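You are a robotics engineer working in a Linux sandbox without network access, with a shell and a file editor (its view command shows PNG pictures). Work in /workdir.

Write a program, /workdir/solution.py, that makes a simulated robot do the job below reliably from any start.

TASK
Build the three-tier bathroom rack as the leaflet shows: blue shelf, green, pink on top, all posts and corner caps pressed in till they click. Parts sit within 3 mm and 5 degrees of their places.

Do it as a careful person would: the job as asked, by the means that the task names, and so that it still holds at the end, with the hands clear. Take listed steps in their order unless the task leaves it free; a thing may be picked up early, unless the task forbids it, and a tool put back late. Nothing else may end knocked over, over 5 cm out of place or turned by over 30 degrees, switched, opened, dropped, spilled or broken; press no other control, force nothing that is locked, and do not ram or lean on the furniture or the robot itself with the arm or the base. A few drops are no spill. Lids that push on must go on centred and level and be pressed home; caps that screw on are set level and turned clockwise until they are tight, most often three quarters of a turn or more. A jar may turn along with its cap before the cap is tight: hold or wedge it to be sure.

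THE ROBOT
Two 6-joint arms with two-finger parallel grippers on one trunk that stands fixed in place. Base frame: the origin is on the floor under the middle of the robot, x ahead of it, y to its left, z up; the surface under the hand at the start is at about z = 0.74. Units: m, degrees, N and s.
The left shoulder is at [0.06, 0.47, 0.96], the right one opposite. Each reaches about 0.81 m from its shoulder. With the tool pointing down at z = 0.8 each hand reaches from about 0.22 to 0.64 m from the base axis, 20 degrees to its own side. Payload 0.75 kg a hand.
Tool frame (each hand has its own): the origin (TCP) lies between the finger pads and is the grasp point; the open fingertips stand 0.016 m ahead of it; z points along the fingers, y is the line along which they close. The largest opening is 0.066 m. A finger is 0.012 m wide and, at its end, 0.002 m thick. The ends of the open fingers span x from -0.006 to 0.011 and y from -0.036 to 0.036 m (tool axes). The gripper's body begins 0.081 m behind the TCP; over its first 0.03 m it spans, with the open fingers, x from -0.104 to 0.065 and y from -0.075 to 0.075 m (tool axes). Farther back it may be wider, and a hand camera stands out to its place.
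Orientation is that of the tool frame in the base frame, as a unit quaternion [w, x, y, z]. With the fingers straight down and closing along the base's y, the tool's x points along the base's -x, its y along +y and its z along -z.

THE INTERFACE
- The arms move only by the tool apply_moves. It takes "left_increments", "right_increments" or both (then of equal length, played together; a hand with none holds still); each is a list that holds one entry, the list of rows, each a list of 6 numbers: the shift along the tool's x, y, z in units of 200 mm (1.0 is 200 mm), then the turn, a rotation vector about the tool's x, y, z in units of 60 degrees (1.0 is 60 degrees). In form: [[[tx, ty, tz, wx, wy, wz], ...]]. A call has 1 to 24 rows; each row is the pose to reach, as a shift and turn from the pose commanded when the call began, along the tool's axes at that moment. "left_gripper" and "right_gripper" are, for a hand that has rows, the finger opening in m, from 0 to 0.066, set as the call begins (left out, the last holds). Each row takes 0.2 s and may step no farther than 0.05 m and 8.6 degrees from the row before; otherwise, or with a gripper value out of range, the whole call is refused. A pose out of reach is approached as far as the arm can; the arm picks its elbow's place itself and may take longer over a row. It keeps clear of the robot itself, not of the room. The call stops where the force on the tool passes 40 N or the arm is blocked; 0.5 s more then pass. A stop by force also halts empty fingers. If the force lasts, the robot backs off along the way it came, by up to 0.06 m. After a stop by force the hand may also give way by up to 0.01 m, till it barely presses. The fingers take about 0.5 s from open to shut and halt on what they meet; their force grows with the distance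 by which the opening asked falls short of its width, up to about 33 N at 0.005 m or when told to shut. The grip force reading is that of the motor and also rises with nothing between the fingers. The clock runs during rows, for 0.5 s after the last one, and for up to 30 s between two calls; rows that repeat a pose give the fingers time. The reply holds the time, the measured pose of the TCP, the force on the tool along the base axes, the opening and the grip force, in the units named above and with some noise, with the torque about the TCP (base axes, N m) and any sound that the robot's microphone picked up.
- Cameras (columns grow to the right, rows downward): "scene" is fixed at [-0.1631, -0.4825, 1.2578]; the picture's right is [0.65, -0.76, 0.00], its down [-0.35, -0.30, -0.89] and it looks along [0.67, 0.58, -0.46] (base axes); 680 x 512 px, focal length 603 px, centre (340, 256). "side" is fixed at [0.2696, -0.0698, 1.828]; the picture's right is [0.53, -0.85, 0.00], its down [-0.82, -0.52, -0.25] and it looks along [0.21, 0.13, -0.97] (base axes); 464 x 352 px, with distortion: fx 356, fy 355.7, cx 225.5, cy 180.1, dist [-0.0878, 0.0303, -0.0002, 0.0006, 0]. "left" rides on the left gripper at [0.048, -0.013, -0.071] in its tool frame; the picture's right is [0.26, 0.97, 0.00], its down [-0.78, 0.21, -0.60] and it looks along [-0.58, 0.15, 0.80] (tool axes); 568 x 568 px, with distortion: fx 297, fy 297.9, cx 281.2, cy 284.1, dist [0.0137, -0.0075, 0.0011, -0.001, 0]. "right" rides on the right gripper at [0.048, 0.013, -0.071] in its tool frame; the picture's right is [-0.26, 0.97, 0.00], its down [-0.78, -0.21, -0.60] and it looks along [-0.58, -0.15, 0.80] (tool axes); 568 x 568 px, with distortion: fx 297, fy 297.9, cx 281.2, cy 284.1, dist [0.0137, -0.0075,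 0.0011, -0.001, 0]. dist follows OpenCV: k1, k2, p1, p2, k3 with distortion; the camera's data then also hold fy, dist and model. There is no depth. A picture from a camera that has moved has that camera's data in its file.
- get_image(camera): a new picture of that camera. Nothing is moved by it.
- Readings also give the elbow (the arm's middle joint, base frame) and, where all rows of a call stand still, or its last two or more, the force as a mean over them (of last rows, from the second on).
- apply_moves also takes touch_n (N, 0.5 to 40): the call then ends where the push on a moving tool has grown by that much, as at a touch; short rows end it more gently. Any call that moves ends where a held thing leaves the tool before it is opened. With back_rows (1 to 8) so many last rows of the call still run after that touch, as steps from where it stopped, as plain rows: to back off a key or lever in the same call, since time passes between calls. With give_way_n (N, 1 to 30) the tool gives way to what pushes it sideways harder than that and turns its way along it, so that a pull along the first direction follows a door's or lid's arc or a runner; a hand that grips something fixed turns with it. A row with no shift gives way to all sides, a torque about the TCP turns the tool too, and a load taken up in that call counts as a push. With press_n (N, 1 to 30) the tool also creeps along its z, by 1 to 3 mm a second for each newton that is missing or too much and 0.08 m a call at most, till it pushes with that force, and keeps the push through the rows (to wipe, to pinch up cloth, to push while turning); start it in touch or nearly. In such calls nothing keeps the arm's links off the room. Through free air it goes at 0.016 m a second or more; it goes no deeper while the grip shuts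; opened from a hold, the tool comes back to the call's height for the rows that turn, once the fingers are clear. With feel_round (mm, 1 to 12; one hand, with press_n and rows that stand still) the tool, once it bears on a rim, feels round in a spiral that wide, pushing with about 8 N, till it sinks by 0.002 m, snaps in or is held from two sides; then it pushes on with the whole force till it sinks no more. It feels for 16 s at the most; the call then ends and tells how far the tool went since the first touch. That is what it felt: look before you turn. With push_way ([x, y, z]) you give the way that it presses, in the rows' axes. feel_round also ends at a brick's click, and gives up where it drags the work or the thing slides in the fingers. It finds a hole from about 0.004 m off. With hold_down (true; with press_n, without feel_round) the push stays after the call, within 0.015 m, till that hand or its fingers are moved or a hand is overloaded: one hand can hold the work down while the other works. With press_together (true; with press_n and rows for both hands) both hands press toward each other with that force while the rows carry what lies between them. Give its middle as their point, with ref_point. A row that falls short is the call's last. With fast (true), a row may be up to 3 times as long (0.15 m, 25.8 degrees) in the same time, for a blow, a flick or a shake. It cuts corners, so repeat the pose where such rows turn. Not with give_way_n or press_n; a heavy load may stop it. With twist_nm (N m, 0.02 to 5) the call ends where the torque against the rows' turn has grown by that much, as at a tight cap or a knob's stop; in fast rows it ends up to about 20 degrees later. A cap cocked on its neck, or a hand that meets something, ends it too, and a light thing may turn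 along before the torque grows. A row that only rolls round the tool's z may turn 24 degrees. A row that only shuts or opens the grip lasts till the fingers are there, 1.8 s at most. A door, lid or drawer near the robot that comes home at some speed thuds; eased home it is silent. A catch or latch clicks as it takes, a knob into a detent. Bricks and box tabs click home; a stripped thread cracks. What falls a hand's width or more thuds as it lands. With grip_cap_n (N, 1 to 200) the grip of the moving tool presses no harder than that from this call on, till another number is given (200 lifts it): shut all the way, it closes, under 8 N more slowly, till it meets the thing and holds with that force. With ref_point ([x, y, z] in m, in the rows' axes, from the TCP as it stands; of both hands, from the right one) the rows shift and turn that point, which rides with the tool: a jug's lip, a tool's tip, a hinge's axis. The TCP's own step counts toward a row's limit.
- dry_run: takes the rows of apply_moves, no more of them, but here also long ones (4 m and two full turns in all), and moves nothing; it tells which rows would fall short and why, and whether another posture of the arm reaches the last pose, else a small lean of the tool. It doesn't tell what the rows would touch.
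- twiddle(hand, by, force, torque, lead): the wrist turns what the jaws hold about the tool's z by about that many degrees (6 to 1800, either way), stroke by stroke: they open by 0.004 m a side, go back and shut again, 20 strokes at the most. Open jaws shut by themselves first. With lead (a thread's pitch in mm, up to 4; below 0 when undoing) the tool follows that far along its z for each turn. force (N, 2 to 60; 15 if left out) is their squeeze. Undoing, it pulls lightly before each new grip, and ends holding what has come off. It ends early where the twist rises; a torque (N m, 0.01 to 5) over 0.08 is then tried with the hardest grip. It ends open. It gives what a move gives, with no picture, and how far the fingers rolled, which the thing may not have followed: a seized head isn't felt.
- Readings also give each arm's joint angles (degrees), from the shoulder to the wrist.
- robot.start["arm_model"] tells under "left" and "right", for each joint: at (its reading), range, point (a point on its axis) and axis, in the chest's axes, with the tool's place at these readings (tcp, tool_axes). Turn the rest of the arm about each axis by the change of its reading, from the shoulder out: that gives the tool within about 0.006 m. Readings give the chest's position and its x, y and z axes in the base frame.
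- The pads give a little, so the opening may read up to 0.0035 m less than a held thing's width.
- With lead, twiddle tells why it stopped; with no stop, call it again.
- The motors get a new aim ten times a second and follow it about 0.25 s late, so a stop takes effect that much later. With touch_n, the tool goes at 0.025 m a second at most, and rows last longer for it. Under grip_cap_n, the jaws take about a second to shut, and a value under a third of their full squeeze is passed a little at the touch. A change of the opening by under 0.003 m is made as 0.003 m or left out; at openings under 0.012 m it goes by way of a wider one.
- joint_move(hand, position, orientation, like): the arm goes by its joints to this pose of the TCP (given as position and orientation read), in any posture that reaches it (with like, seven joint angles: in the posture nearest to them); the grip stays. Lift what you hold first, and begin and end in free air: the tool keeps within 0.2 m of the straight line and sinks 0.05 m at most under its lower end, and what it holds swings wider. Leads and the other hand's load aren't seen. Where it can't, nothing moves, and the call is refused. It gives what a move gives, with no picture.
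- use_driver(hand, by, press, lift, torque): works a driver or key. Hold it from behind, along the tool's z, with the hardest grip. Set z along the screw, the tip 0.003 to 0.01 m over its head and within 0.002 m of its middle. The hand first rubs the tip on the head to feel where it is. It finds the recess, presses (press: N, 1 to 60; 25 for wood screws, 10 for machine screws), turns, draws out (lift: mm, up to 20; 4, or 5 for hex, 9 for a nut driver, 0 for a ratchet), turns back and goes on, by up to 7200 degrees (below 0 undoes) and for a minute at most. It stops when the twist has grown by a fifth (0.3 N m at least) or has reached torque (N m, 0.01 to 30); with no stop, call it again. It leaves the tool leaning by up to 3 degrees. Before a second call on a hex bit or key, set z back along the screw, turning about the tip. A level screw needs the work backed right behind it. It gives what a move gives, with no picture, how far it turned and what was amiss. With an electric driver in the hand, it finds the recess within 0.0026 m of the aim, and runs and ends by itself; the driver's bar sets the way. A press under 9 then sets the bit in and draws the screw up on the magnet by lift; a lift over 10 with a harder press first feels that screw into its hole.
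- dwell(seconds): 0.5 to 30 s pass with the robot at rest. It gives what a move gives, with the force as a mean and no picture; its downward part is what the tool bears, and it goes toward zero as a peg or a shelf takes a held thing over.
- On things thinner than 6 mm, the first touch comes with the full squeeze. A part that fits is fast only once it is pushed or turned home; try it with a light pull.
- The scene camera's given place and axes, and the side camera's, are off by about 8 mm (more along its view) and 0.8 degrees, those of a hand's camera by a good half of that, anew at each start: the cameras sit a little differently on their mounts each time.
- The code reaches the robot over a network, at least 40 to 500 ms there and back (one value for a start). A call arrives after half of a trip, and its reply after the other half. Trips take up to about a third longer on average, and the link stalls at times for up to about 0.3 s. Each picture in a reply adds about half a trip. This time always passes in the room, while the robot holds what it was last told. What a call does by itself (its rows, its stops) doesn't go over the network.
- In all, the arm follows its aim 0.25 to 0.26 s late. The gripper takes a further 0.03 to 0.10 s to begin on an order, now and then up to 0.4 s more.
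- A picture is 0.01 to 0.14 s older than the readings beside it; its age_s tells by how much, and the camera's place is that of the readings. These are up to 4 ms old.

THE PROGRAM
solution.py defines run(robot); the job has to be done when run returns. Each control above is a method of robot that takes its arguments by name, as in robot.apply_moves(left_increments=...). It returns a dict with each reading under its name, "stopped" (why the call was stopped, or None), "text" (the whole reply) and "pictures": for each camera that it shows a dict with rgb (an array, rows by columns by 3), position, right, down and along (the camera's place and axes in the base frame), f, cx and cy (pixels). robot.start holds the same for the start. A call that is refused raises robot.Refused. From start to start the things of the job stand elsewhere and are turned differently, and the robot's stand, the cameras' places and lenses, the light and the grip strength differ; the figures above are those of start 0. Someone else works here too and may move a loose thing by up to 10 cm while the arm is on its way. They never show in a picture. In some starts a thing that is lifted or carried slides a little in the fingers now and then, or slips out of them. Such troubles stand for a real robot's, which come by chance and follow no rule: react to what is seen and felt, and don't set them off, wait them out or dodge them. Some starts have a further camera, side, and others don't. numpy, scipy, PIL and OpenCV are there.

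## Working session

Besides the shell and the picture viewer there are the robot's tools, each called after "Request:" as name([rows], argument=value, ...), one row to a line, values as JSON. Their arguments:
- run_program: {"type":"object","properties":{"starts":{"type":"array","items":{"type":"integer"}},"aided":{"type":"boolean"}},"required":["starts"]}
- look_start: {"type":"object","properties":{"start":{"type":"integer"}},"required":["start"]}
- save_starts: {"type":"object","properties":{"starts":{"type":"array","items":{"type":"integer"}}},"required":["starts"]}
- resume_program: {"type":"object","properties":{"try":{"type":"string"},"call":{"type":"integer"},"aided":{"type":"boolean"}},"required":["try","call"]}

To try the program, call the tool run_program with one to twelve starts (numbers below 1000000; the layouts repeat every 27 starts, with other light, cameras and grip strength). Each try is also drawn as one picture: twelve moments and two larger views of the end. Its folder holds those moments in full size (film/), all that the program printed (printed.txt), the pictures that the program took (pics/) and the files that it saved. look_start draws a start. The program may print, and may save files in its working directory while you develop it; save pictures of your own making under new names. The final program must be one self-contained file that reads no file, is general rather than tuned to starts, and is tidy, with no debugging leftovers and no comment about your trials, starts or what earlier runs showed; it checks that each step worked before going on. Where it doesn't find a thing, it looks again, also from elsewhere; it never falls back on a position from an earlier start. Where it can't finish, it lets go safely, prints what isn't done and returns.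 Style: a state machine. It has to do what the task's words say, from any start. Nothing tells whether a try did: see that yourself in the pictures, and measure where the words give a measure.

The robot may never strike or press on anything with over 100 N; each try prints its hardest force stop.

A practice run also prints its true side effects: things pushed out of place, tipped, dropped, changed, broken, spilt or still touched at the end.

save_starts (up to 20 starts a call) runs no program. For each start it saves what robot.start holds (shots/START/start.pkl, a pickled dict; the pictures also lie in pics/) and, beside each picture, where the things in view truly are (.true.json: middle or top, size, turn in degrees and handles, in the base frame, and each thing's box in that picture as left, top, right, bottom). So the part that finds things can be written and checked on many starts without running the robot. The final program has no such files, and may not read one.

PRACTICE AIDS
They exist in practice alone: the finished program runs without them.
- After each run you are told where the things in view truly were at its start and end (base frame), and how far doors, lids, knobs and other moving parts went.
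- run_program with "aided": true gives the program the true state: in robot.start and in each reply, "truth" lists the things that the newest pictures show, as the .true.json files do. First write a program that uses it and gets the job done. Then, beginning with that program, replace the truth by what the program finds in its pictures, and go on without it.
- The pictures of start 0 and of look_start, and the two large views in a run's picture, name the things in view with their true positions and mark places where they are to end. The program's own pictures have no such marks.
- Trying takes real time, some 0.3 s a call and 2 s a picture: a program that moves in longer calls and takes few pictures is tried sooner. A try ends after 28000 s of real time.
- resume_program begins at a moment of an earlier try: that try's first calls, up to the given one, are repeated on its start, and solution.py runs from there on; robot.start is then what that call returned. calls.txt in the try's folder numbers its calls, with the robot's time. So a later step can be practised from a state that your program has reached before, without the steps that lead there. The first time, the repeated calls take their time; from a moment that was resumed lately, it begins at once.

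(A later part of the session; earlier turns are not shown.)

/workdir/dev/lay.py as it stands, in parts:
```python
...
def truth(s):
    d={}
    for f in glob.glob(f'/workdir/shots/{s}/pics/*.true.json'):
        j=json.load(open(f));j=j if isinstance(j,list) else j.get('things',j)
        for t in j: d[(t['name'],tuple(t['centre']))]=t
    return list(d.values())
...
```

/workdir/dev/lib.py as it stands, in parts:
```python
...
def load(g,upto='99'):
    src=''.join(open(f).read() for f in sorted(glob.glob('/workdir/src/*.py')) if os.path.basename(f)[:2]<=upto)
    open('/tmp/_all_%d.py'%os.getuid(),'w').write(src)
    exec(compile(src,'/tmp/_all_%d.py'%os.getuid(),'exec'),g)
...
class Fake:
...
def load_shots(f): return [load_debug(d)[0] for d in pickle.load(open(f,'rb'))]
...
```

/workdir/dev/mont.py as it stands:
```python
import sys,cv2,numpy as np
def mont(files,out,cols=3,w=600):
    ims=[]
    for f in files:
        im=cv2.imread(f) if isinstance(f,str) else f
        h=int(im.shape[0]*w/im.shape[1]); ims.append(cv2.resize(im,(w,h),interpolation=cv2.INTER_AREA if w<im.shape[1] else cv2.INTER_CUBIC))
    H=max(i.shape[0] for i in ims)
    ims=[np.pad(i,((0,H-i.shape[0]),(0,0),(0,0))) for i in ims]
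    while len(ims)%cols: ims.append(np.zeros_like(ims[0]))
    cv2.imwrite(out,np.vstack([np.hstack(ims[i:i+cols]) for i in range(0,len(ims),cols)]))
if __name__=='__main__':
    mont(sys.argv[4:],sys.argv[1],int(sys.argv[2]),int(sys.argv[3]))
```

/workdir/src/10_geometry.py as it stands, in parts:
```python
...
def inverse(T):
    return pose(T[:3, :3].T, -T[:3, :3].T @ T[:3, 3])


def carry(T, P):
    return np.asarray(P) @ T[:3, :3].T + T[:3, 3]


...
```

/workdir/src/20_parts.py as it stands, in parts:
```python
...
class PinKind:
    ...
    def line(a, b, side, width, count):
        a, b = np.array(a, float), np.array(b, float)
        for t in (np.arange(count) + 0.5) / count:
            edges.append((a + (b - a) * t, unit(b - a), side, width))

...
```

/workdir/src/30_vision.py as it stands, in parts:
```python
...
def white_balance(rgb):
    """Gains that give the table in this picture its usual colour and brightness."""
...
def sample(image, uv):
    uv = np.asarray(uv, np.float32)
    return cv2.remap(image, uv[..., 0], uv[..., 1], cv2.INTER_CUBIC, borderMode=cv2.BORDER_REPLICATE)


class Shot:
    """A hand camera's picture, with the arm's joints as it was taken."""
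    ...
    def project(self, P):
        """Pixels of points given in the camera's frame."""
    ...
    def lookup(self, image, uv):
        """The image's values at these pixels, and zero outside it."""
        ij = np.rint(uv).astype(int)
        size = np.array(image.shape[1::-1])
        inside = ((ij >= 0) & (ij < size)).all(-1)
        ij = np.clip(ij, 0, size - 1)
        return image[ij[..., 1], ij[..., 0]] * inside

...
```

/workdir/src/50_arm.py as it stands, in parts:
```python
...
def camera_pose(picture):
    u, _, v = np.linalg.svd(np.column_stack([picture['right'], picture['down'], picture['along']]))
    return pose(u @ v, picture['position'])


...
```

```bash
cd /workdir; cat dev/lib.py dev/exp.py dev/lay.py dev/t_grips.py; cat solution.py; ls runs | tail -30
```

```text
import glob,pickle,time,sys,os
def load(g,upto='99'):
    src=''.join(open(f).read() for f in sorted(glob.glob('/workdir/src/*.py')) if os.path.basename(f)[:2]<=upto)
    open('/tmp/_all_%d.py'%os.getuid(),'w').write(src)
    exec(compile(src,'/tmp/_all_%d.py'%os.getuid(),'exec'),g)
load(globals())
np.set_printoptions(precision=2,suppress=True,linewidth=220)
def canvas(shot,s=1): return cv2.resize((255*np.clip(shot.rgb[...,::-1]/220,0,1)**.75).astype(np.uint8),None,fx=s,fy=s,interpolation=cv2.INTER_CUBIC)
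def dots(im,uv,s=1,col=(0,255,255),r=3):
    for u in uv:
        if np.abs(u).max()<2000: cv2.circle(im,tuple(np.rint(((u+.5)*s-.5)*4).astype(int)),r,col,-1,cv2.LINE_AA,2)
    return im
def outline_free(im,shot,s=1):
    c,_=cv2.findContours(cv2.resize(shot.free.astype(np.uint8),None,fx=s,fy=s),cv2.RETR_LIST,cv2.CHAIN_APPROX_NONE);cv2.drawContours(im,c,-1,(0,0,255),1);return im
class Fake:
    def __init__(s,start): s.start=start
def replay_shot(arm,pic,opening=.066):
    arm.q=arm.chain.backward(camera_pose(pic)@inverse(arm.given_mount));arm.opening=opening;return Shot(arm,pic)
from mont import mont

def load_shots(f): return [load_debug(d)[0] for d in pickle.load(open(f,'rb'))]
def load_debug(f):
    d=f if isinstance(f,dict) else pickle.load(open(f,'rb'));s=Shot.__new__(Shot)
    s.rgb=np.float32(d['rgb']);s.eye=d['eye'];s.tool=d['tool'];s.focal=d['focal'];s.centre=d['centre'];s.dist=d['dist'];s.opening=d['opening']
    s.free=np.unpackbits(d['free'])[:s.rgb.shape[0]*s.rgb.shape[1]].reshape(s.rgb.shape[:2])>0
    class A:calibrated=True;mount=inverse(d['tool'])@d['eye'];side=d['side']
    s.arm=A;return s,d
from lib import *
import lib
LOG=[]
class Spy:
    """logs every call"""
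    def __init__(s,robot): s.n0=0;s.r=robot;s.start=robot.start;s.Refused=robot.Refused;LOG.append(robot.start);s.n=0;s.truth=robot.start.get('truth');s.quiet=False
    def __getattr__(s,k):
        f=getattr(s.r,k)
        def g(**a):
            r=f(**a);s.n+=1;LOG.append(r)
            if r.get('truth'):s.truth=r['truth']
            if k!='get_image' and 'time_s' in r:
                h='right' if 'right_increments' in a or a.get('hand')=='right' else 'left'
                extra=[l for l in r['text'].split('\n') if not l.startswith(('right_','left_','chest','time_s','left joints','right joints'))]
                if extra or not s.quiet: print('   #',s.n,h[0],'t',r['time_s'],'rows',len(a.get(h+'_increments',[[]])[0]),'p',np.array(r[h+'_position'])*1000,'F',r[h+'_contact_force'],'w',r[h+'_grip_width'],r[h+'_grip_force'],{x:y for x,y in a.items() if 'incr' not in x} or '',extra or '')
            return r
        return g
def save(): pickle.dump(LOG,open('log.pkl','wb'))
def pr(T): return f'{T[:3,3]*1000} z{T[:3,2].round(3)} yaw {heading(T[:3,0])/DEG:.2f}'
def travel(arm,q,obst):
    r=Space(arm,obst,load=arm.load).route(q)
    if r is None: print('NO ROUTE');r=[q]
    arm.swing(*r)
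def calibrate(A,shelves,n=12):
    cal=Calibration(list(A.values()));rng=np.random.default_rng(1)
    for h,arm in A.items():
        other=A['left' if h=='right' else 'right']
        other.swing(other.solve(pose(aimed(0),other.chain.shoulder+[.3,0,.14])))
        obst=[arm_cloud(other,other.q),balls(lattice([.7,-.3,.75],[.7,.5,1.05],.03),.01),balls(lattice([.3,-.4,.84],[.7,.7,.84],.04),.01)]
        for k in range(n):
            for i in range(3000):
                c=COLOURS[k%3] if h=='left' else 'blue';d=rng.uniform(.14,.28 if h=='left' else .4);p=shelves[c][:3,3]
                R=aimed(arm.azimuth(p)+rng.uniform(-50,50)*DEG,rng.uniform(-25,50)*DEG,rng.uniform(-130,130)*DEG)
                q=arm.solve(pose(R,p-R@[-.12*d,0,d]))
                if q is not None and Space(arm,obst).clearance(q)>.05:break
            travel(arm,q,obst);s=arm.look()
            for c in COLOURS:
                f=find_shelf(s,c,TABLE+SHELF_HEIGHT[c])
                if f:cal.add(s,c,f);shelves[c]=f.pose
            if k>=3:cal.solve()
        arm.calibrated=True
        print(h,cal.solve(),len(cal.views),arm.errors/np.r_[[DEG]*12,[MM]*3,[DEG]*3,[MM]*3])
    for p,v in zip(cal.places,cal.views): shelves[v[4]]=flat_pose(p[0],p[1],TABLE+SHELF_HEIGHT[v[4]],p[2])
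    return cal
def setup(robot,name):
    f=f'/workdir/v/cal_{name}.pkl';A={h:Arm(robot,h) for h in('left','right')}
    tr=robot.start['truth'];shelves={c:flat_pose(*t['centre'][:2],TABLE+SHELF_HEIGHT[c],t['yaw']*DEG) for c in COLOURS for t in tr if t['name']==c+' shelf'}
    if os.path.exists(f):
        E,shelves=pickle.load(open(f,'rb'))
        for h in A:A[h].errors=E[h];A[h].calibrated=True
    else:
        robot.quiet=True;calibrate(A,shelves);robot.quiet=False;pickle.dump(({h:A[h].errors for h in A},shelves),open(f,'wb'))
    return A['left'],A['right'],shelves
def snap(shot,name,*uvs):
    im=canvas(shot,2)
    for uv,c in zip(uvs,((0,255,255),(0,0,255),(255,0,255))):dots(im,uv,2,c)
    cv2.imwrite(name+'.jpg',im)
def snap_pin(shot,name,kind,T):
    P,_=silhouette(shot,inverse(shot.eye)@T,kind.pieces,3);snap(shot,name,shot.pixels(carry(T,P)))

CNT=[0]
def DEBUG(tag,shot,what,found,expected):
    CNT[0]+=1;g=gap(found.pose,expected)/np.repeat([MM,DEG],3);R=shot.tool[:3,:3]
    print(f'  [{CNT[0]}] {tag} {getattr(what,"name",what)} share {found.share:.2f} hits {found.hits:.0f} moved(tool) {R.T@g[:3]} {R.T@g[3:]} in tool {(inverse(shot.tool)@found.pose)[:3,3]/MM}')
    def uv(T):
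        if isinstance(what,str):return shot.pixels(carry(T,SHELF_EDGES[0]))
        return shot.pixels(carry(T,silhouette(shot,inverse(shot.eye)@T,what.pieces,3)[0]))
    im=canvas(shot,2);dots(im,uv(expected),2,(0,0,255),2);dots(im,uv(found.pose),2,(0,255,255),3);outline_free(im,shot,2)
    cv2.putText(im,f'{CNT[0]} {tag}',(10,40),0,1.2,(255,255,255),2);cv2.imwrite(f'd{CNT[0]:03d}_{tag}.jpg',im,[1,85])
    pickle.dump(dict(tag=tag,rgb=np.float16(shot.rgb),eye=shot.eye,tool=shot.tool,focal=shot.focal,centre=shot.centre,dist=shot.dist,free=np.packbits(shot.free),what=getattr(what,'name',what),found=found.pose,expected=expected,side=shot.arm.side,opening=shot.opening),open(f'd{CNT[0]:03d}.pkl','wb'))
lib.DEBUG=DEBUG
def truth_scene(robot,shelves,tr=None):
    from lay import truth
    sc=Scene();sc.shelves=shelves
    for t in tr or robot.start["truth"]:
        c=np.array(t['centre']);n=t['name'];yaw=t['yaw']*DEG
        if n=='post stand':sc.stand=flat_pose(*c[:2],STAND_TOP,yaw)
        elif n=='rack post':sc.pins.append(Pin(POST,pose(None,[*c[:2],STAND_TOP])))
        elif n=='corner cap':sc.pins.append(Pin(CAP,pose(frame_along(-level(yaw),-Z),c+level(yaw)*.002)))
    sc.keep_out=[balls(lattice([.72,-.3,.75],[.72,.5,1.05],.03),.01)]
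    return sc

import io
class _P(pickle.Pickler):
    def persistent_id(s,o):
        if isinstance(o,Spy):return 'robot'
        if o is POST:return 'POST'
        if o is CAP:return 'CAP'
def checkpoint(robot,obj):
    _P(open(f'ck_{robot.n+getattr(robot,"n0",0)}.pkl','wb')).dump(obj);print('checkpoint',robot.n+getattr(robot,"n0",0))
def restore(robot,run,call):
    class U(pickle.Unpickler):
        def persistent_load(s,k):return {'robot':robot,'POST':POST,'CAP':CAP}[k]
    robot.n0=call
    return U(open(glob.glob(f'/workdir/runs/{run}*/ck_{call}.pkl')[0],'rb')).load()
def retruth(robot,H):
    robot.get_image(camera='scene');t=truth_scene(robot,{},robot.truth)
    for c in H.scene.shelves:
        for x in robot.truth:
            if x['name']==c+' shelf' and x['centre'][2]<.78:H.scene.shelves[c]=flat_pose(*x['centre'][:2],TABLE+SHELF_HEIGHT[c],x['yaw']*DEG)
def retry(robot,H,f,n=3):
    for k in range(n):
        try:return f()
        except Trouble as e:
            print('TROUBLE',e);a=H.left
            if 'left the tool' in str(e):
                if a.load.what in COLOURS:H.scene.shelves[a.load.what]=np.eye(4)
                a.load=None;a.grip(.03)
            a.slide(shifted(a.pose,.05*Z));retruth(robot,H)
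    raise Trouble('gave up')
def dump_shots(shots,name):
    pickle.dump([dict(rgb=np.float16(s.rgb),eye=s.eye,tool=s.tool,focal=s.focal,centre=s.centre,dist=s.dist,free=np.packbits(s.free),side=s.arm.side,opening=s.opening,q=s.q) for s in shots],open(name,'wb'))
import json,glob,numpy as np,cv2
def truth(s):
    d={}
    for f in glob.glob(f'/workdir/shots/{s}/pics/*.true.json'):
        j=json.load(open(f));j=j if isinstance(j,list) else j.get('things',j)
        for t in j: d[(t['name'],tuple(t['centre']))]=t
    return list(d.values())
S=330
def px(p): return (int((0.85-p[1])*S),int((0.85-p[0])*S))
def rect(c,sx,sy,yaw):
    a=np.radians(yaw);u=np.array([np.cos(a),np.sin(a)]);v=np.array([-u[1],u[0]])
    return np.array([px(np.array(c[:2])+i*u*sx/2+j*v*sy/2) for i,j in((1,1),(1,-1),(-1,-1),(-1,1))])
def plot(s):
    im=np.full((int(.65*S),int(1.3*S),3),235,np.uint8)
    for sh in(.47,-.47):
        for r in(.52,.59):cv2.circle(im,px((.06,sh)),int(r*S),(170,170,170),1)
    cv2.line(im,px((.26,1)),px((.26,-1)),(0,0,0),1)
    for t in sorted(truth(s),key=lambda t:t['name']):
        n=t['name'];c=t['centre']
        col={'blue shelf':(200,100,0),'green shelf':(0,160,0),'pink shelf':(160,90,220),'post stand':(90,170,210)}.get(n)
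        if col:cv2.fillPoly(im,[rect(c,*t['size'][:2],t['yaw'])],col)
        elif n=='rack post':cv2.circle(im,px(c),3,(0,0,0),-1)
        elif n=='corner cap':cv2.circle(im,px(c),4,(0,0,255),-1)
    cv2.putText(im,str(s),(3,15),0,.5,(0,0,0));return im
if __name__=='__main__':
    import sys;sys.path.insert(0,'dev');from mont import mont
    mont([plot(s) for s in range(27)],'v/a.png',4,int(1.3*S))
from lib import *
from lay import truth
def scene(s):
    sh={};pins=[];stand=None
    for t in truth(s):
        c=np.array(t['centre']);n=t['name'];yaw=t['yaw']*DEG
        if 'shelf' in n:k=n.split()[0];sh[k]=flat_pose(*c[:2],TABLE+SHELF_HEIGHT[k],yaw)
        elif n=='post stand':stand=flat_pose(*c[:2],STAND_TOP,yaw)
        elif n=='rack post':pins.append((POST,pose(None,[*c[:2],STAND_TOP])))
        elif n=='corner cap':pins.append((CAP,pose(frame_along(level(yaw),-Z),c-level(yaw)*.002)))
    return sh,stand,pins
def arms(s):
    st=pickle.load(open(f'/workdir/shots/{s}/start.pkl','rb'));A=[Arm(Fake(st),h) for h in('left','right')]
    for a in A:a.calibrated=True
    return A
def desc(T,g):
    R=(T@inverse(g.grasp))[:3,:3];return f'tilt {angle_between(R[:,2],-Z)/DEG:.0f} spin {np.arcsin(abs(R[2,1]))/DEG:.0f}'
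if __name__=='__main__':
  for s in range(27):
    sh,stand,pins=scene(s);L,R=arms(s);t0=time.time()
    base=[stand_cloud(stand)]+[shelf_cloud(T) for c,T in sh.items() if c!='blue']
    out=[]
    for k,T in pins:
        if k is CAP:
            ob=base+[pin_cloud(a,b) for a,b in pins if b is not T and a is CAP]
            r=[('Rpeg',best_grip(R,ob,T,PEG_GRIPS))]
            if r[0][1][0]>2.5:
                r+=[('Lhead',best_grip(L,ob,T,HEAD_GRIPS)),('Rrough',best_grip(R,ob,T,ROUGH_GRIPS)),('Lrough',best_grip(L,ob,T,ROUGH_GRIPS))]
                out.append(f'  cap {T[:2,3]} '+'; '.join(f'{n} {c:.1f} {desc(T,g)} w{g.width*1000:.0f}' for n,(c,g) in r if g))
    print(s,round(time.time()-t0,1),'\n'.join(out));continue
    left=[T for k,T in pins if k is POST];seq=[]
    while left:
        opts=[]
        for T in left:
            ob=base+[pin_cloud(POST,b) for b in left if b is not T]
            for a in(L,R):
                c,g=best_grip(a,ob,T,top_grips(POST,(0,9,18,27,36,45)))
                if g:opts.append((c+(a is R)*1.5,a.side[0],T,g))
        if not opts:seq.append(f'FAIL{len(left)}');break
        c,h,T,g=min(opts,key=lambda o:o[0]);left=[b for b in left if b is not T];seq.append(f'{h}{desc(T,g).split()[1]}({c:.1f})')
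    print(s,' '.join(seq),round(time.time()-t0,1));print('\n'.join(out)) if out else 0
    for c,T in sh.items():
        cst,g=best_grip(L,[stand_cloud(stand)]+[shelf_cloud(b) for b in sh.values() if b is not T]+[pin_cloud(a,b) for a,b in pins],T,wall_grips())
        if cst>1.2:print('  ',c,round(cst,1),g and (desc(T,g),g.grasp[:3,3]*1000))
import sys;sys.path.insert(0,'/workdir/dev')
from exp import *
def run(robot):
    robot=Spy(robot);robot.quiet=True
    sc=Scene();H=Hands(robot,sc);E=Eyes(H)
    H.park(H.right)
    E.find_shelves();print('shelves',robot.n,LOG[-1].get('time_s'))
    shots=E.calibrate();print('cal',robot.n,LOG[-2].get('time_s'))
    dump_shots(shots,'cal.pkl')
    H.park(H.right)
    sw=E.sweep(TABLE_LOOKOUTS);dump_shots(sw,'sweep.pkl');print('sweep',robot.n,LOG[-2].get('time_s'))
    pickle.dump(({a.side:a.errors for a in (H.left,H.right)},sc.shelves),open('errors.pkl','wb'))
    pickle.dump((robot.start['truth'],[r.get('truth') for r in LOG]),open('truth.pkl','wb'))
003_start1
004_start0
005_start0
006_start26
007_start26
008_start4
009_start4
010_start4
011_start4
012_start4
012_start5
013_start4
014_start4
015_start4
016_start4
017_start4
018_start4
019_start4
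020_start4
021_start4
022_start4
023_start4
024_start0
024_start15
024_start18
024_start24
024_start6
024_start8
```

```bash
cd /workdir/runs/024_start15; ls . film; cat printed.txt | cut -c1-400 | tail -30; tail -12 calls.txt | cut -c1-300
```

```text
.:
cal.pkl
calls.txt
film
film.png
pics
printed.txt
solution.py

film:
00_0s.png
01_15s.png
02_26s.png
03_41s.png
04_58s.png
05_72s.png
06_77s.png
07_95s.png
08_112s.png
09_130s.png
10_145s.png
11_156s.png
  File "<frozen runpy>", line 203, in _run_module_as_main
  File "<frozen runpy>", line 88, in _run_code
  File "solution.py", line 11, in run
    sw=E.sweep(TABLE_LOOKOUTS);dump_shots(sw,'sweep.pkl');print('sweep',robot.n,LOG[-2].get('time_s'))
  File "/tmp/_all_1000.py", line 1682, in sweep
    return [self.look_at(hands.left if y > 0 else hands.right, np.array([x, y, TABLE])) for x, y in points]
            ~~~~~~~~~~~~^^^^^^^^^^^^^^^^^^^^^^^^^^^^^^^^^^^^^^^^^^^^^^^^^^^^^^^^^^^^^^^
  File "/tmp/_all_1000.py", line 1641, in look_at
    self.hands.go(arm, min(options, key=lambda option: option[0])[1], None if arm.load else OPEN)
    ~~~~~~~~~~~~~^^^^^^^^^^^^^^^^^^^^^^^^^^^^^^^^^^^^^^^^^^^^^^^^^^^^^^^^^^^^^^^^^^^^^^^^^^^^^^^^
  File "/tmp/_all_1000.py", line 1319, in go
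    if not self.travel(arm, q, opening):
           ~~~~~~~~~~~^^^^^^^^^^^^^^^^^
  File "/tmp/_all_1000.py", line 1305, in travel
    arm.swing(*route, opening=opening)
    ~~~~~~~~~^^^^^^^^^^^^^^^^^^^^^^^^^
  File "/tmp/_all_1000.py", line 823, in swing
    self.follow(path, opening=opening)
    ~~~~~~~~~~~^^^^^^^^^^^^^^^^^^^^^^^
  File "/tmp/_all_1000.py", line 799, in follow
    self.play(commands + commands[-1:], opening)
    ~~~~~~~~~^^^^^^^^^^^^^^^^^^^^^^^^^^^^^^^^^^^
  File "/tmp/_all_1000.py", line 785, in play
    self.send([back @ self.chain.forward(q) for q in chunk], opening)
    ~~~~~~~~~^^^^^^^^^^^^^^^^^^^^^^^^^^^^^^^^^^^^^^^^^^^^^^^^^^^^^^^^
  File "/tmp/_all_1000.py", line 773, in send
    raise Trouble(f"the {self.side} arm was stopped: {reply['stopped'] or 'out of reach'}")
lib.Trouble: the left arm was stopped: stopped in row 11 (left hand): the force on the tool passed its limit at 40 N (the readings are from after the stop); the commanded pose is now the measured one
54 137.0 s apply_moves
55 137.2 s get_image
56 139.4 s apply_moves
57 139.6 s get_image
58 141.8 s apply_moves
59 142.0 s get_image
60 145.1 s apply_moves
61 145.3 s get_image
62 148.1 s apply_moves
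63 148.3 s get_image
64 152.6 s apply_moves
65 155.5 s apply_moves
```

View /workdir/runs/024_start15/film.png

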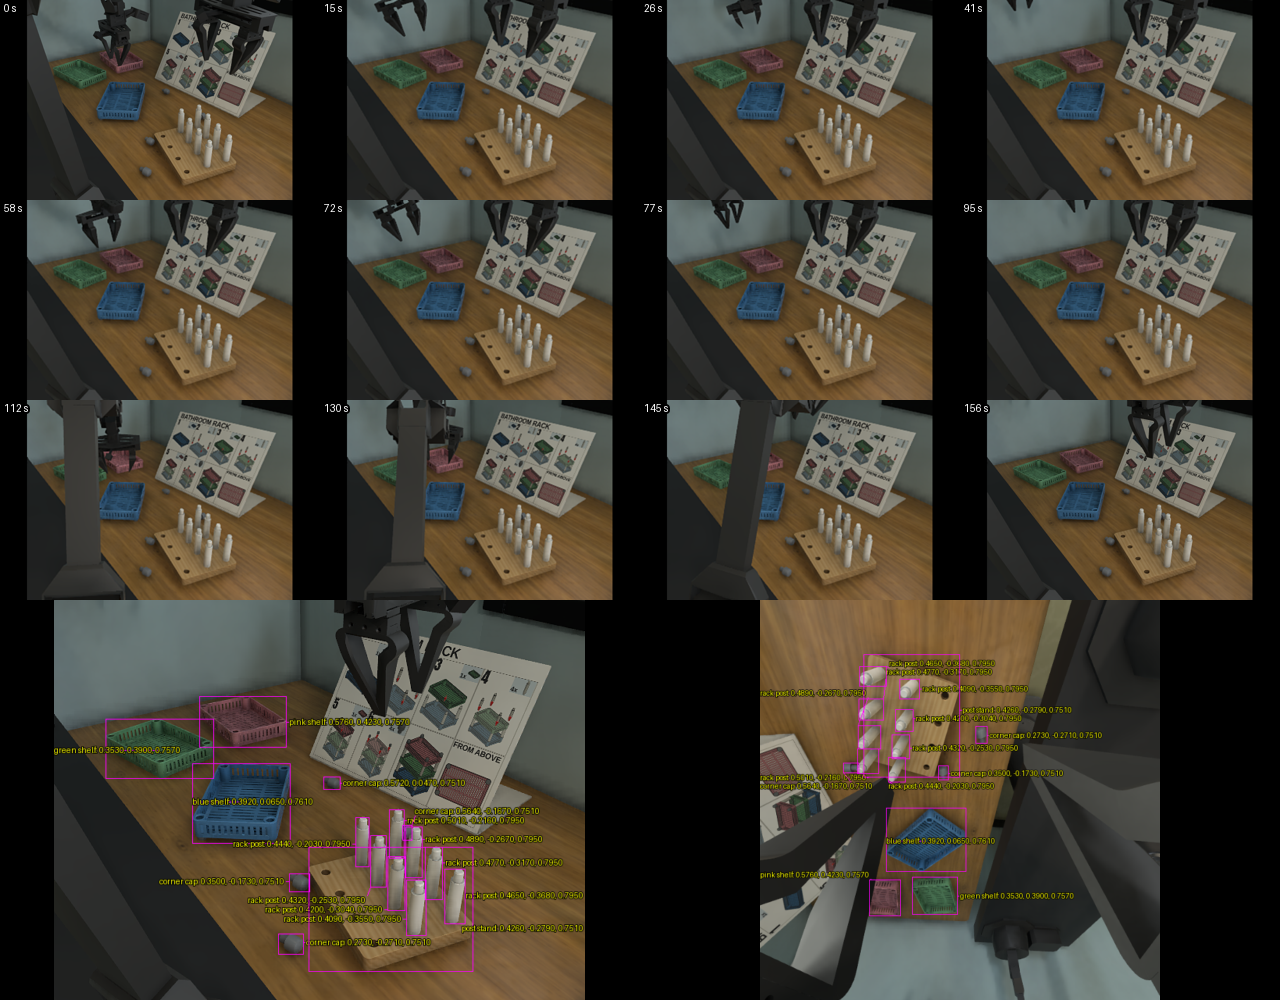

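```bash
cd /workdir; cat > dev/t_ortho.py <<'EOF'
from lib import *
def ortho(shots,z=TABLE,res=.003,x=(0.1,1.2),y=(-1.0,1.1)):
    xs=np.arange(x[1],x[0],-res);ys=np.arange(y[1],y[0],-res)
    P=np.stack([*np.meshgrid(xs,ys,indexing='ij'),np.full((len(xs),len(ys)),z)],-1)
    st=[]
    for s in shots:
        C=carry(inverse(s.eye),P);uv=s.project(C);ok=s.lookup(s.free,uv)&(C[...,2]>.03)&(np.abs(C[...,:2]/C[...,2:]).max(-1)<1.2)
        im=sample(s.rgb,uv);im[~ok]=np.nan;st.append(im)
    import warnings;warnings.simplefilter('ignore')
    m=np.nan_to_num(np.nanmedian(st,0));im=(255*np.clip(m[...,::-1]/220,0,1)**.75).astype(np.uint8).copy()
    for v in np.arange(-1,1.3,.1):
        j=int((y[1]-v)/res);i=int((x[1]-v)/res)
        cv2.line(im,(j,0),(j,8),(0,255,255));cv2.putText(im,f'{v:.1f}',(j-10,20),0,.35,(0,255,255))
        cv2.line(im,(0,i),(8,i),(0,255,255));cv2.putText(im,f'{v:.1f}',(10,i+4),0,.35,(0,255,255))
    return im
if __name__=='__main__':
    ims=[]
    for r in sys.argv[1:]:
        sh=[]
        for f in('cal','sweep'):
            if os.path.exists(f'runs/{r}/{f}.pkl'):sh+=load_shots(f'runs/{r}/{f}.pkl')
        ims.append(ortho(sh))
    mont(ims,'v/a.png',2,700)
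EOF
python3 dev/t_ortho.py 024_start15 024_start0 024_start6 024_start8 024_start18; head -20 runs/024_start15/printed.txt | cut -c1-500
```

```text
shelves 5 None
left 11 0.5156338722919176 [-0.13 -0.22  0.11  1.07 -2.15  2.54  0.    0.37  0.22  0.01 -0.14 -0.    2.39  0.47  2.79 -0.17  0.38  0.05  0.   -0.    0.42]
right 11 0.45940864944302345 [-1.3  -0.05 -0.05  3.56  0.08 -0.14  0.   -0.16 -0.59  0.34 -0.45  0.    1.49  1.54 -2.77 -0.21  0.01 -0.01 -0.   -1.06  0.83]
cal 63 148.1
   # 65 l t 155.5 rows 19 p [ 363.6  535.7 1069.8] F [5.1, 0.4, 1.5] w 0.066 0.0 {'left_gripper': 0.066} ['stops so far: 1, the hardest at 40 N', 'stopped in row 11 (left hand): the force on the tool passed its limit at 40 N (the readings are from after the stop); the commanded pose is now the measured one']
Traceback (most recent call last):
  File "solution.py", line 11, in run
    sw=E.sweep(TABLE_LOOKOUTS);dump_shots(sw,'sweep.pkl');print('sweep',robot.n,LOG[-2].get('time_s'))
  File "/tmp/_all_1000.py", line 1682, in sweep
    return [self.look_at(hands.left if y > 0 else hands.right, np.array([x, y, TABLE])) for x, y in points]
            ~~~~~~~~~~~~^^^^^^^^^^^^^^^^^^^^^^^^^^^^^^^^^^^^^^^^^^^^^^^^^^^^^^^^^^^^^^^
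  File "/tmp/_all_1000.py", line 1641, in look_at
    self.hands.go(arm, min(options, key=lambda option: option[0])[1], None if arm.load else OPEN)
    ~~~~~~~~~~~~~^^^^^^^^^^^^^^^^^^^^^^^^^^^^^^^^^^^^^^^^^^^^^^^^^^^^^^^^^^^^^^^^^^^^^^^^^^^^^^^^
  File "/tmp/_all_1000.py", line 1319, in go
    if not self.travel(arm, q, opening):
```

View /workdir/v/a.png

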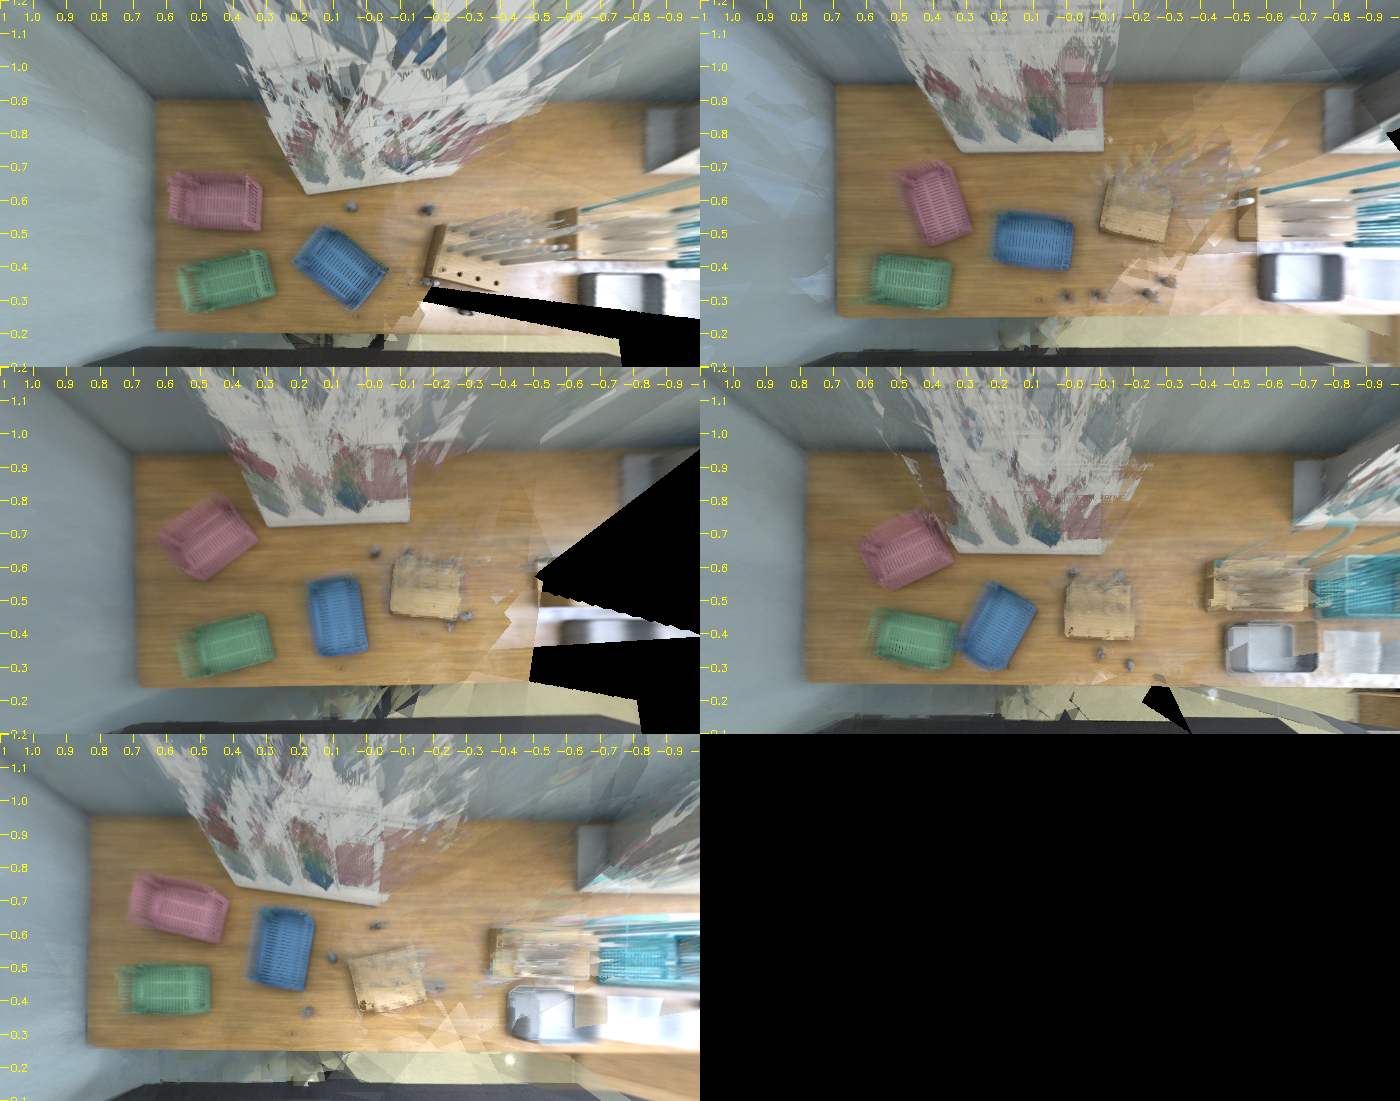

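```bash
cd /workdir; python3 - <<'EOF'
import pickle,sys,numpy as np
sys.path.insert(0,'dev')
from lay import truth
for s in (0,6,8,18):
    t0,ts=pickle.load(open(f'runs/024_start{s}/truth.pkl','rb'))
    d={}
    for tr in [t0]+ts:
        for t in tr or []: d[t['name']]=t
    print(s)
    for n,t in d.items():
        if not any(k in n for k in('shelf','post','cap')):print('  ',n,t['centre'],t['size'],t.get('yaw'))
names={}
for s in range(27):
    for t in truth(s):
        if not any(k in t['name'] for k in('shelf','post','cap')):names.setdefault(t['name'],[]).append((s,t['centre'][:2],t.get('yaw')))
for n,v in names.items():print(n,v)
EOF
python3 - <<'EOF'
import sys;sys.path.insert(0,'/workdir/dev')
from lib import *
ims=[]
for s in range(27):
    st=pickle.load(open(f'/workdir/shots/{s}/start.pkl','rb'));p=st['pictures']['scene']
    class A:pass
    sh=Shot.__new__(Shot);sh.rgb=np.float32(p['rgb'])*white_balance(p['rgb']);sh.eye=camera_pose(p);sh.focal=np.array([p['f'],p.get('fy',p['f'])]);sh.centre=np.array([p['cx'],p['cy']]);sh.dist=np.array(p.get('dist',np.zeros(5)));sh.free=np.ones(sh.rgb.shape[:2],bool)
    from t_ortho import ortho
    im=ortho([sh],res=.005,x=(.1,1.1),y=(-.6,1.1));cv2.putText(im,str(s),(150,190),0,.7,(255,255,255),2);ims.append(im)
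mont(ims,'/workdir/v/a.png',5,340)
EOF
```

```text
0
   leaflet [0.835, 0.097, 0.873] [0.42, 0.193, 0.265] -90.0
   short divider [0.485, -0.645, 0.783] [0.139, 0.003, 0.076] -90.0
6
   leaflet [0.824, 0.08, 0.873] [0.42, 0.193, 0.265] -89.0
8
   short divider [0.485, -0.545, 0.783] [0.139, 0.003, 0.076] -90.0
   leaflet [0.733, 0.114, 0.873] [0.42, 0.193, 0.265] -90.0
   carrying handle [0.605, -0.545, 0.815] [0.263, 0.018, 0.139] -90.0
18
   short divider [0.485, -0.495, 0.783] [0.139, 0.003, 0.076] -90.0
   leaflet [0.804, 0.172, 0.873] [0.42, 0.193, 0.265] -98.0
   carrying handle [0.605, -0.495, 0.815] [0.263, 0.018, 0.139] -90.0
```

View /workdir/v/a.png

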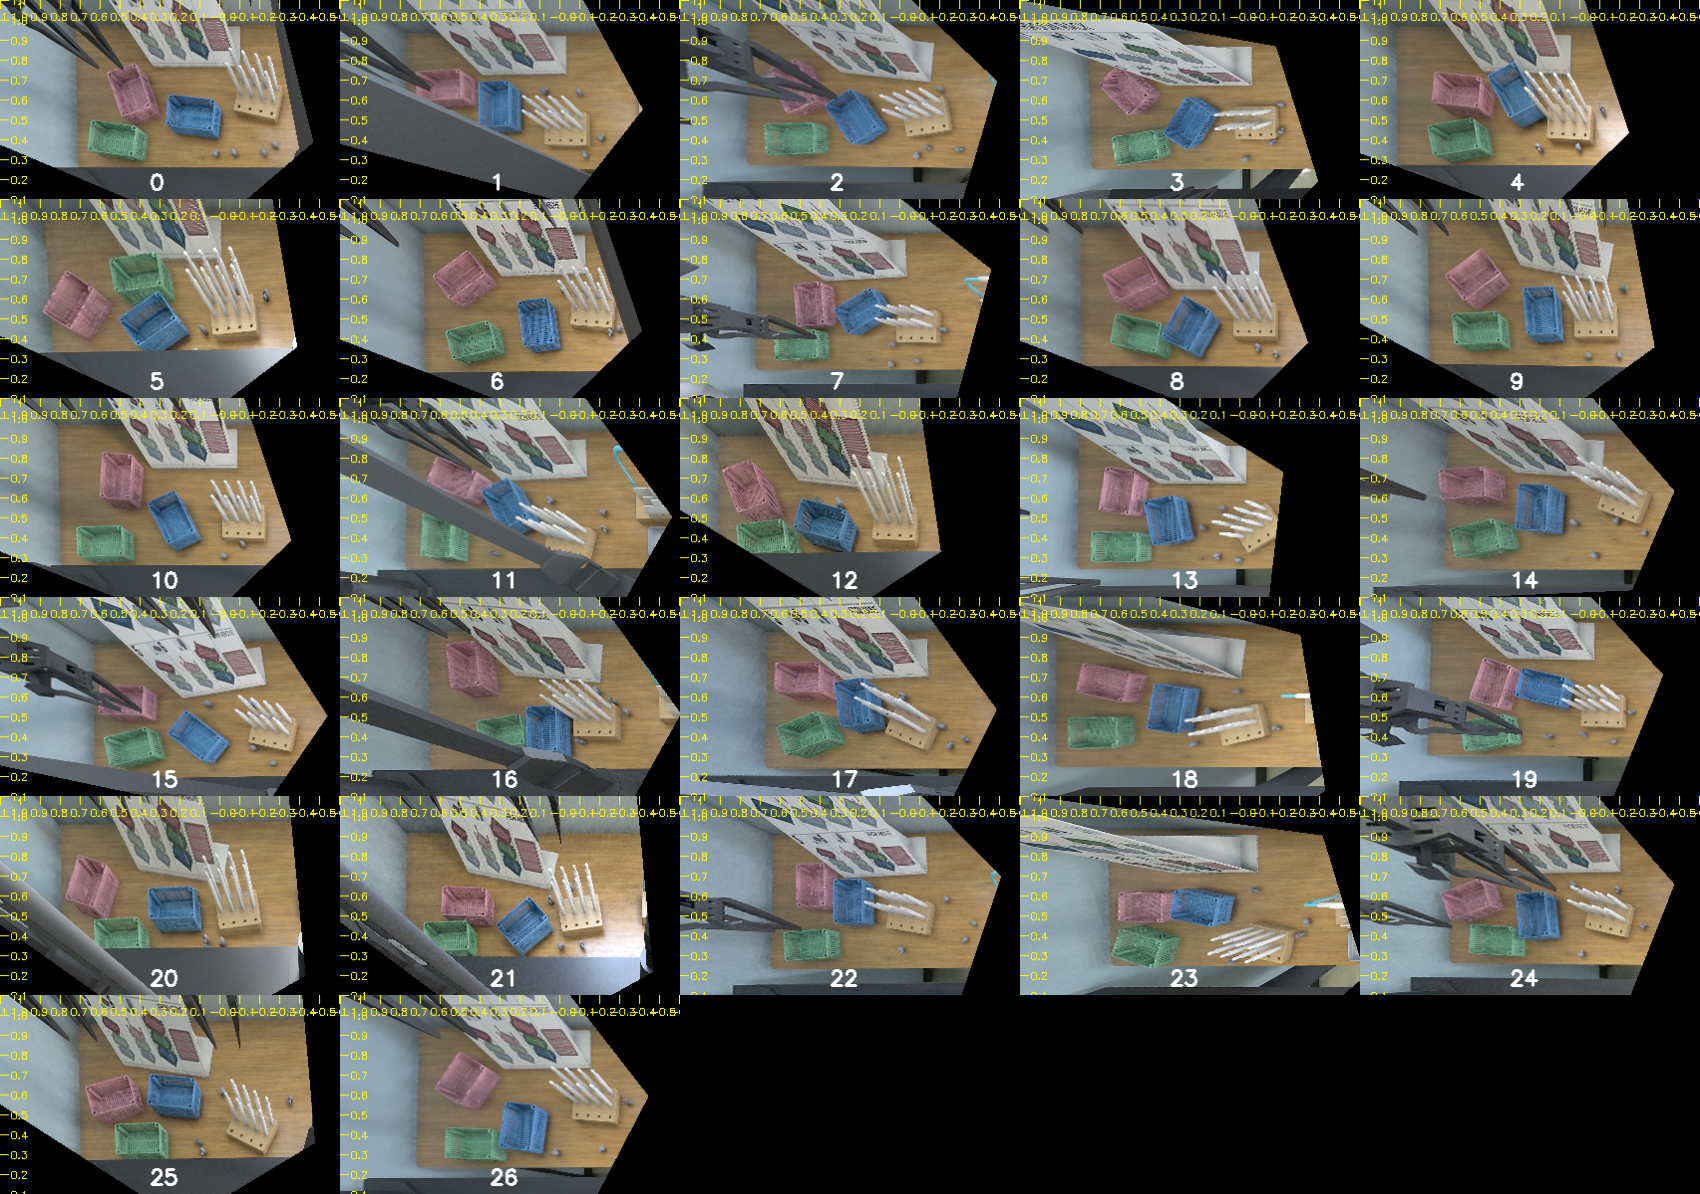

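```bash
cd /workdir; python3 - <<'EOF'
import sys;sys.path.insert(0,'/workdir/dev')
from lib import *
from t_ortho import ortho
from lay import truth
ims=[]
for s in range(27):
    st=pickle.load(open(f'/workdir/shots/{s}/start.pkl','rb'));p=st['pictures']['right']
    A=Arm(Fake(st),'right');sh=Shot(A,p)
    im=ortho([sh],res=.003,x=(.15,.85),y=(-.85,.15));cv2.putText(im,str(s),(150,220),0,.7,(255,255,255),2)
    for t in truth(s):
        if 'cap' in t['name'] or 'post' in t['name']:cv2.circle(im,(int((.15-t['centre'][1])/.003),int((.85-t['centre'][0])/.003)),2,(0,0,255),-1)
    ims.append(im)
mont(ims,'/workdir/v/a.png',5,334)
EOF
```

```text
(no output)
```

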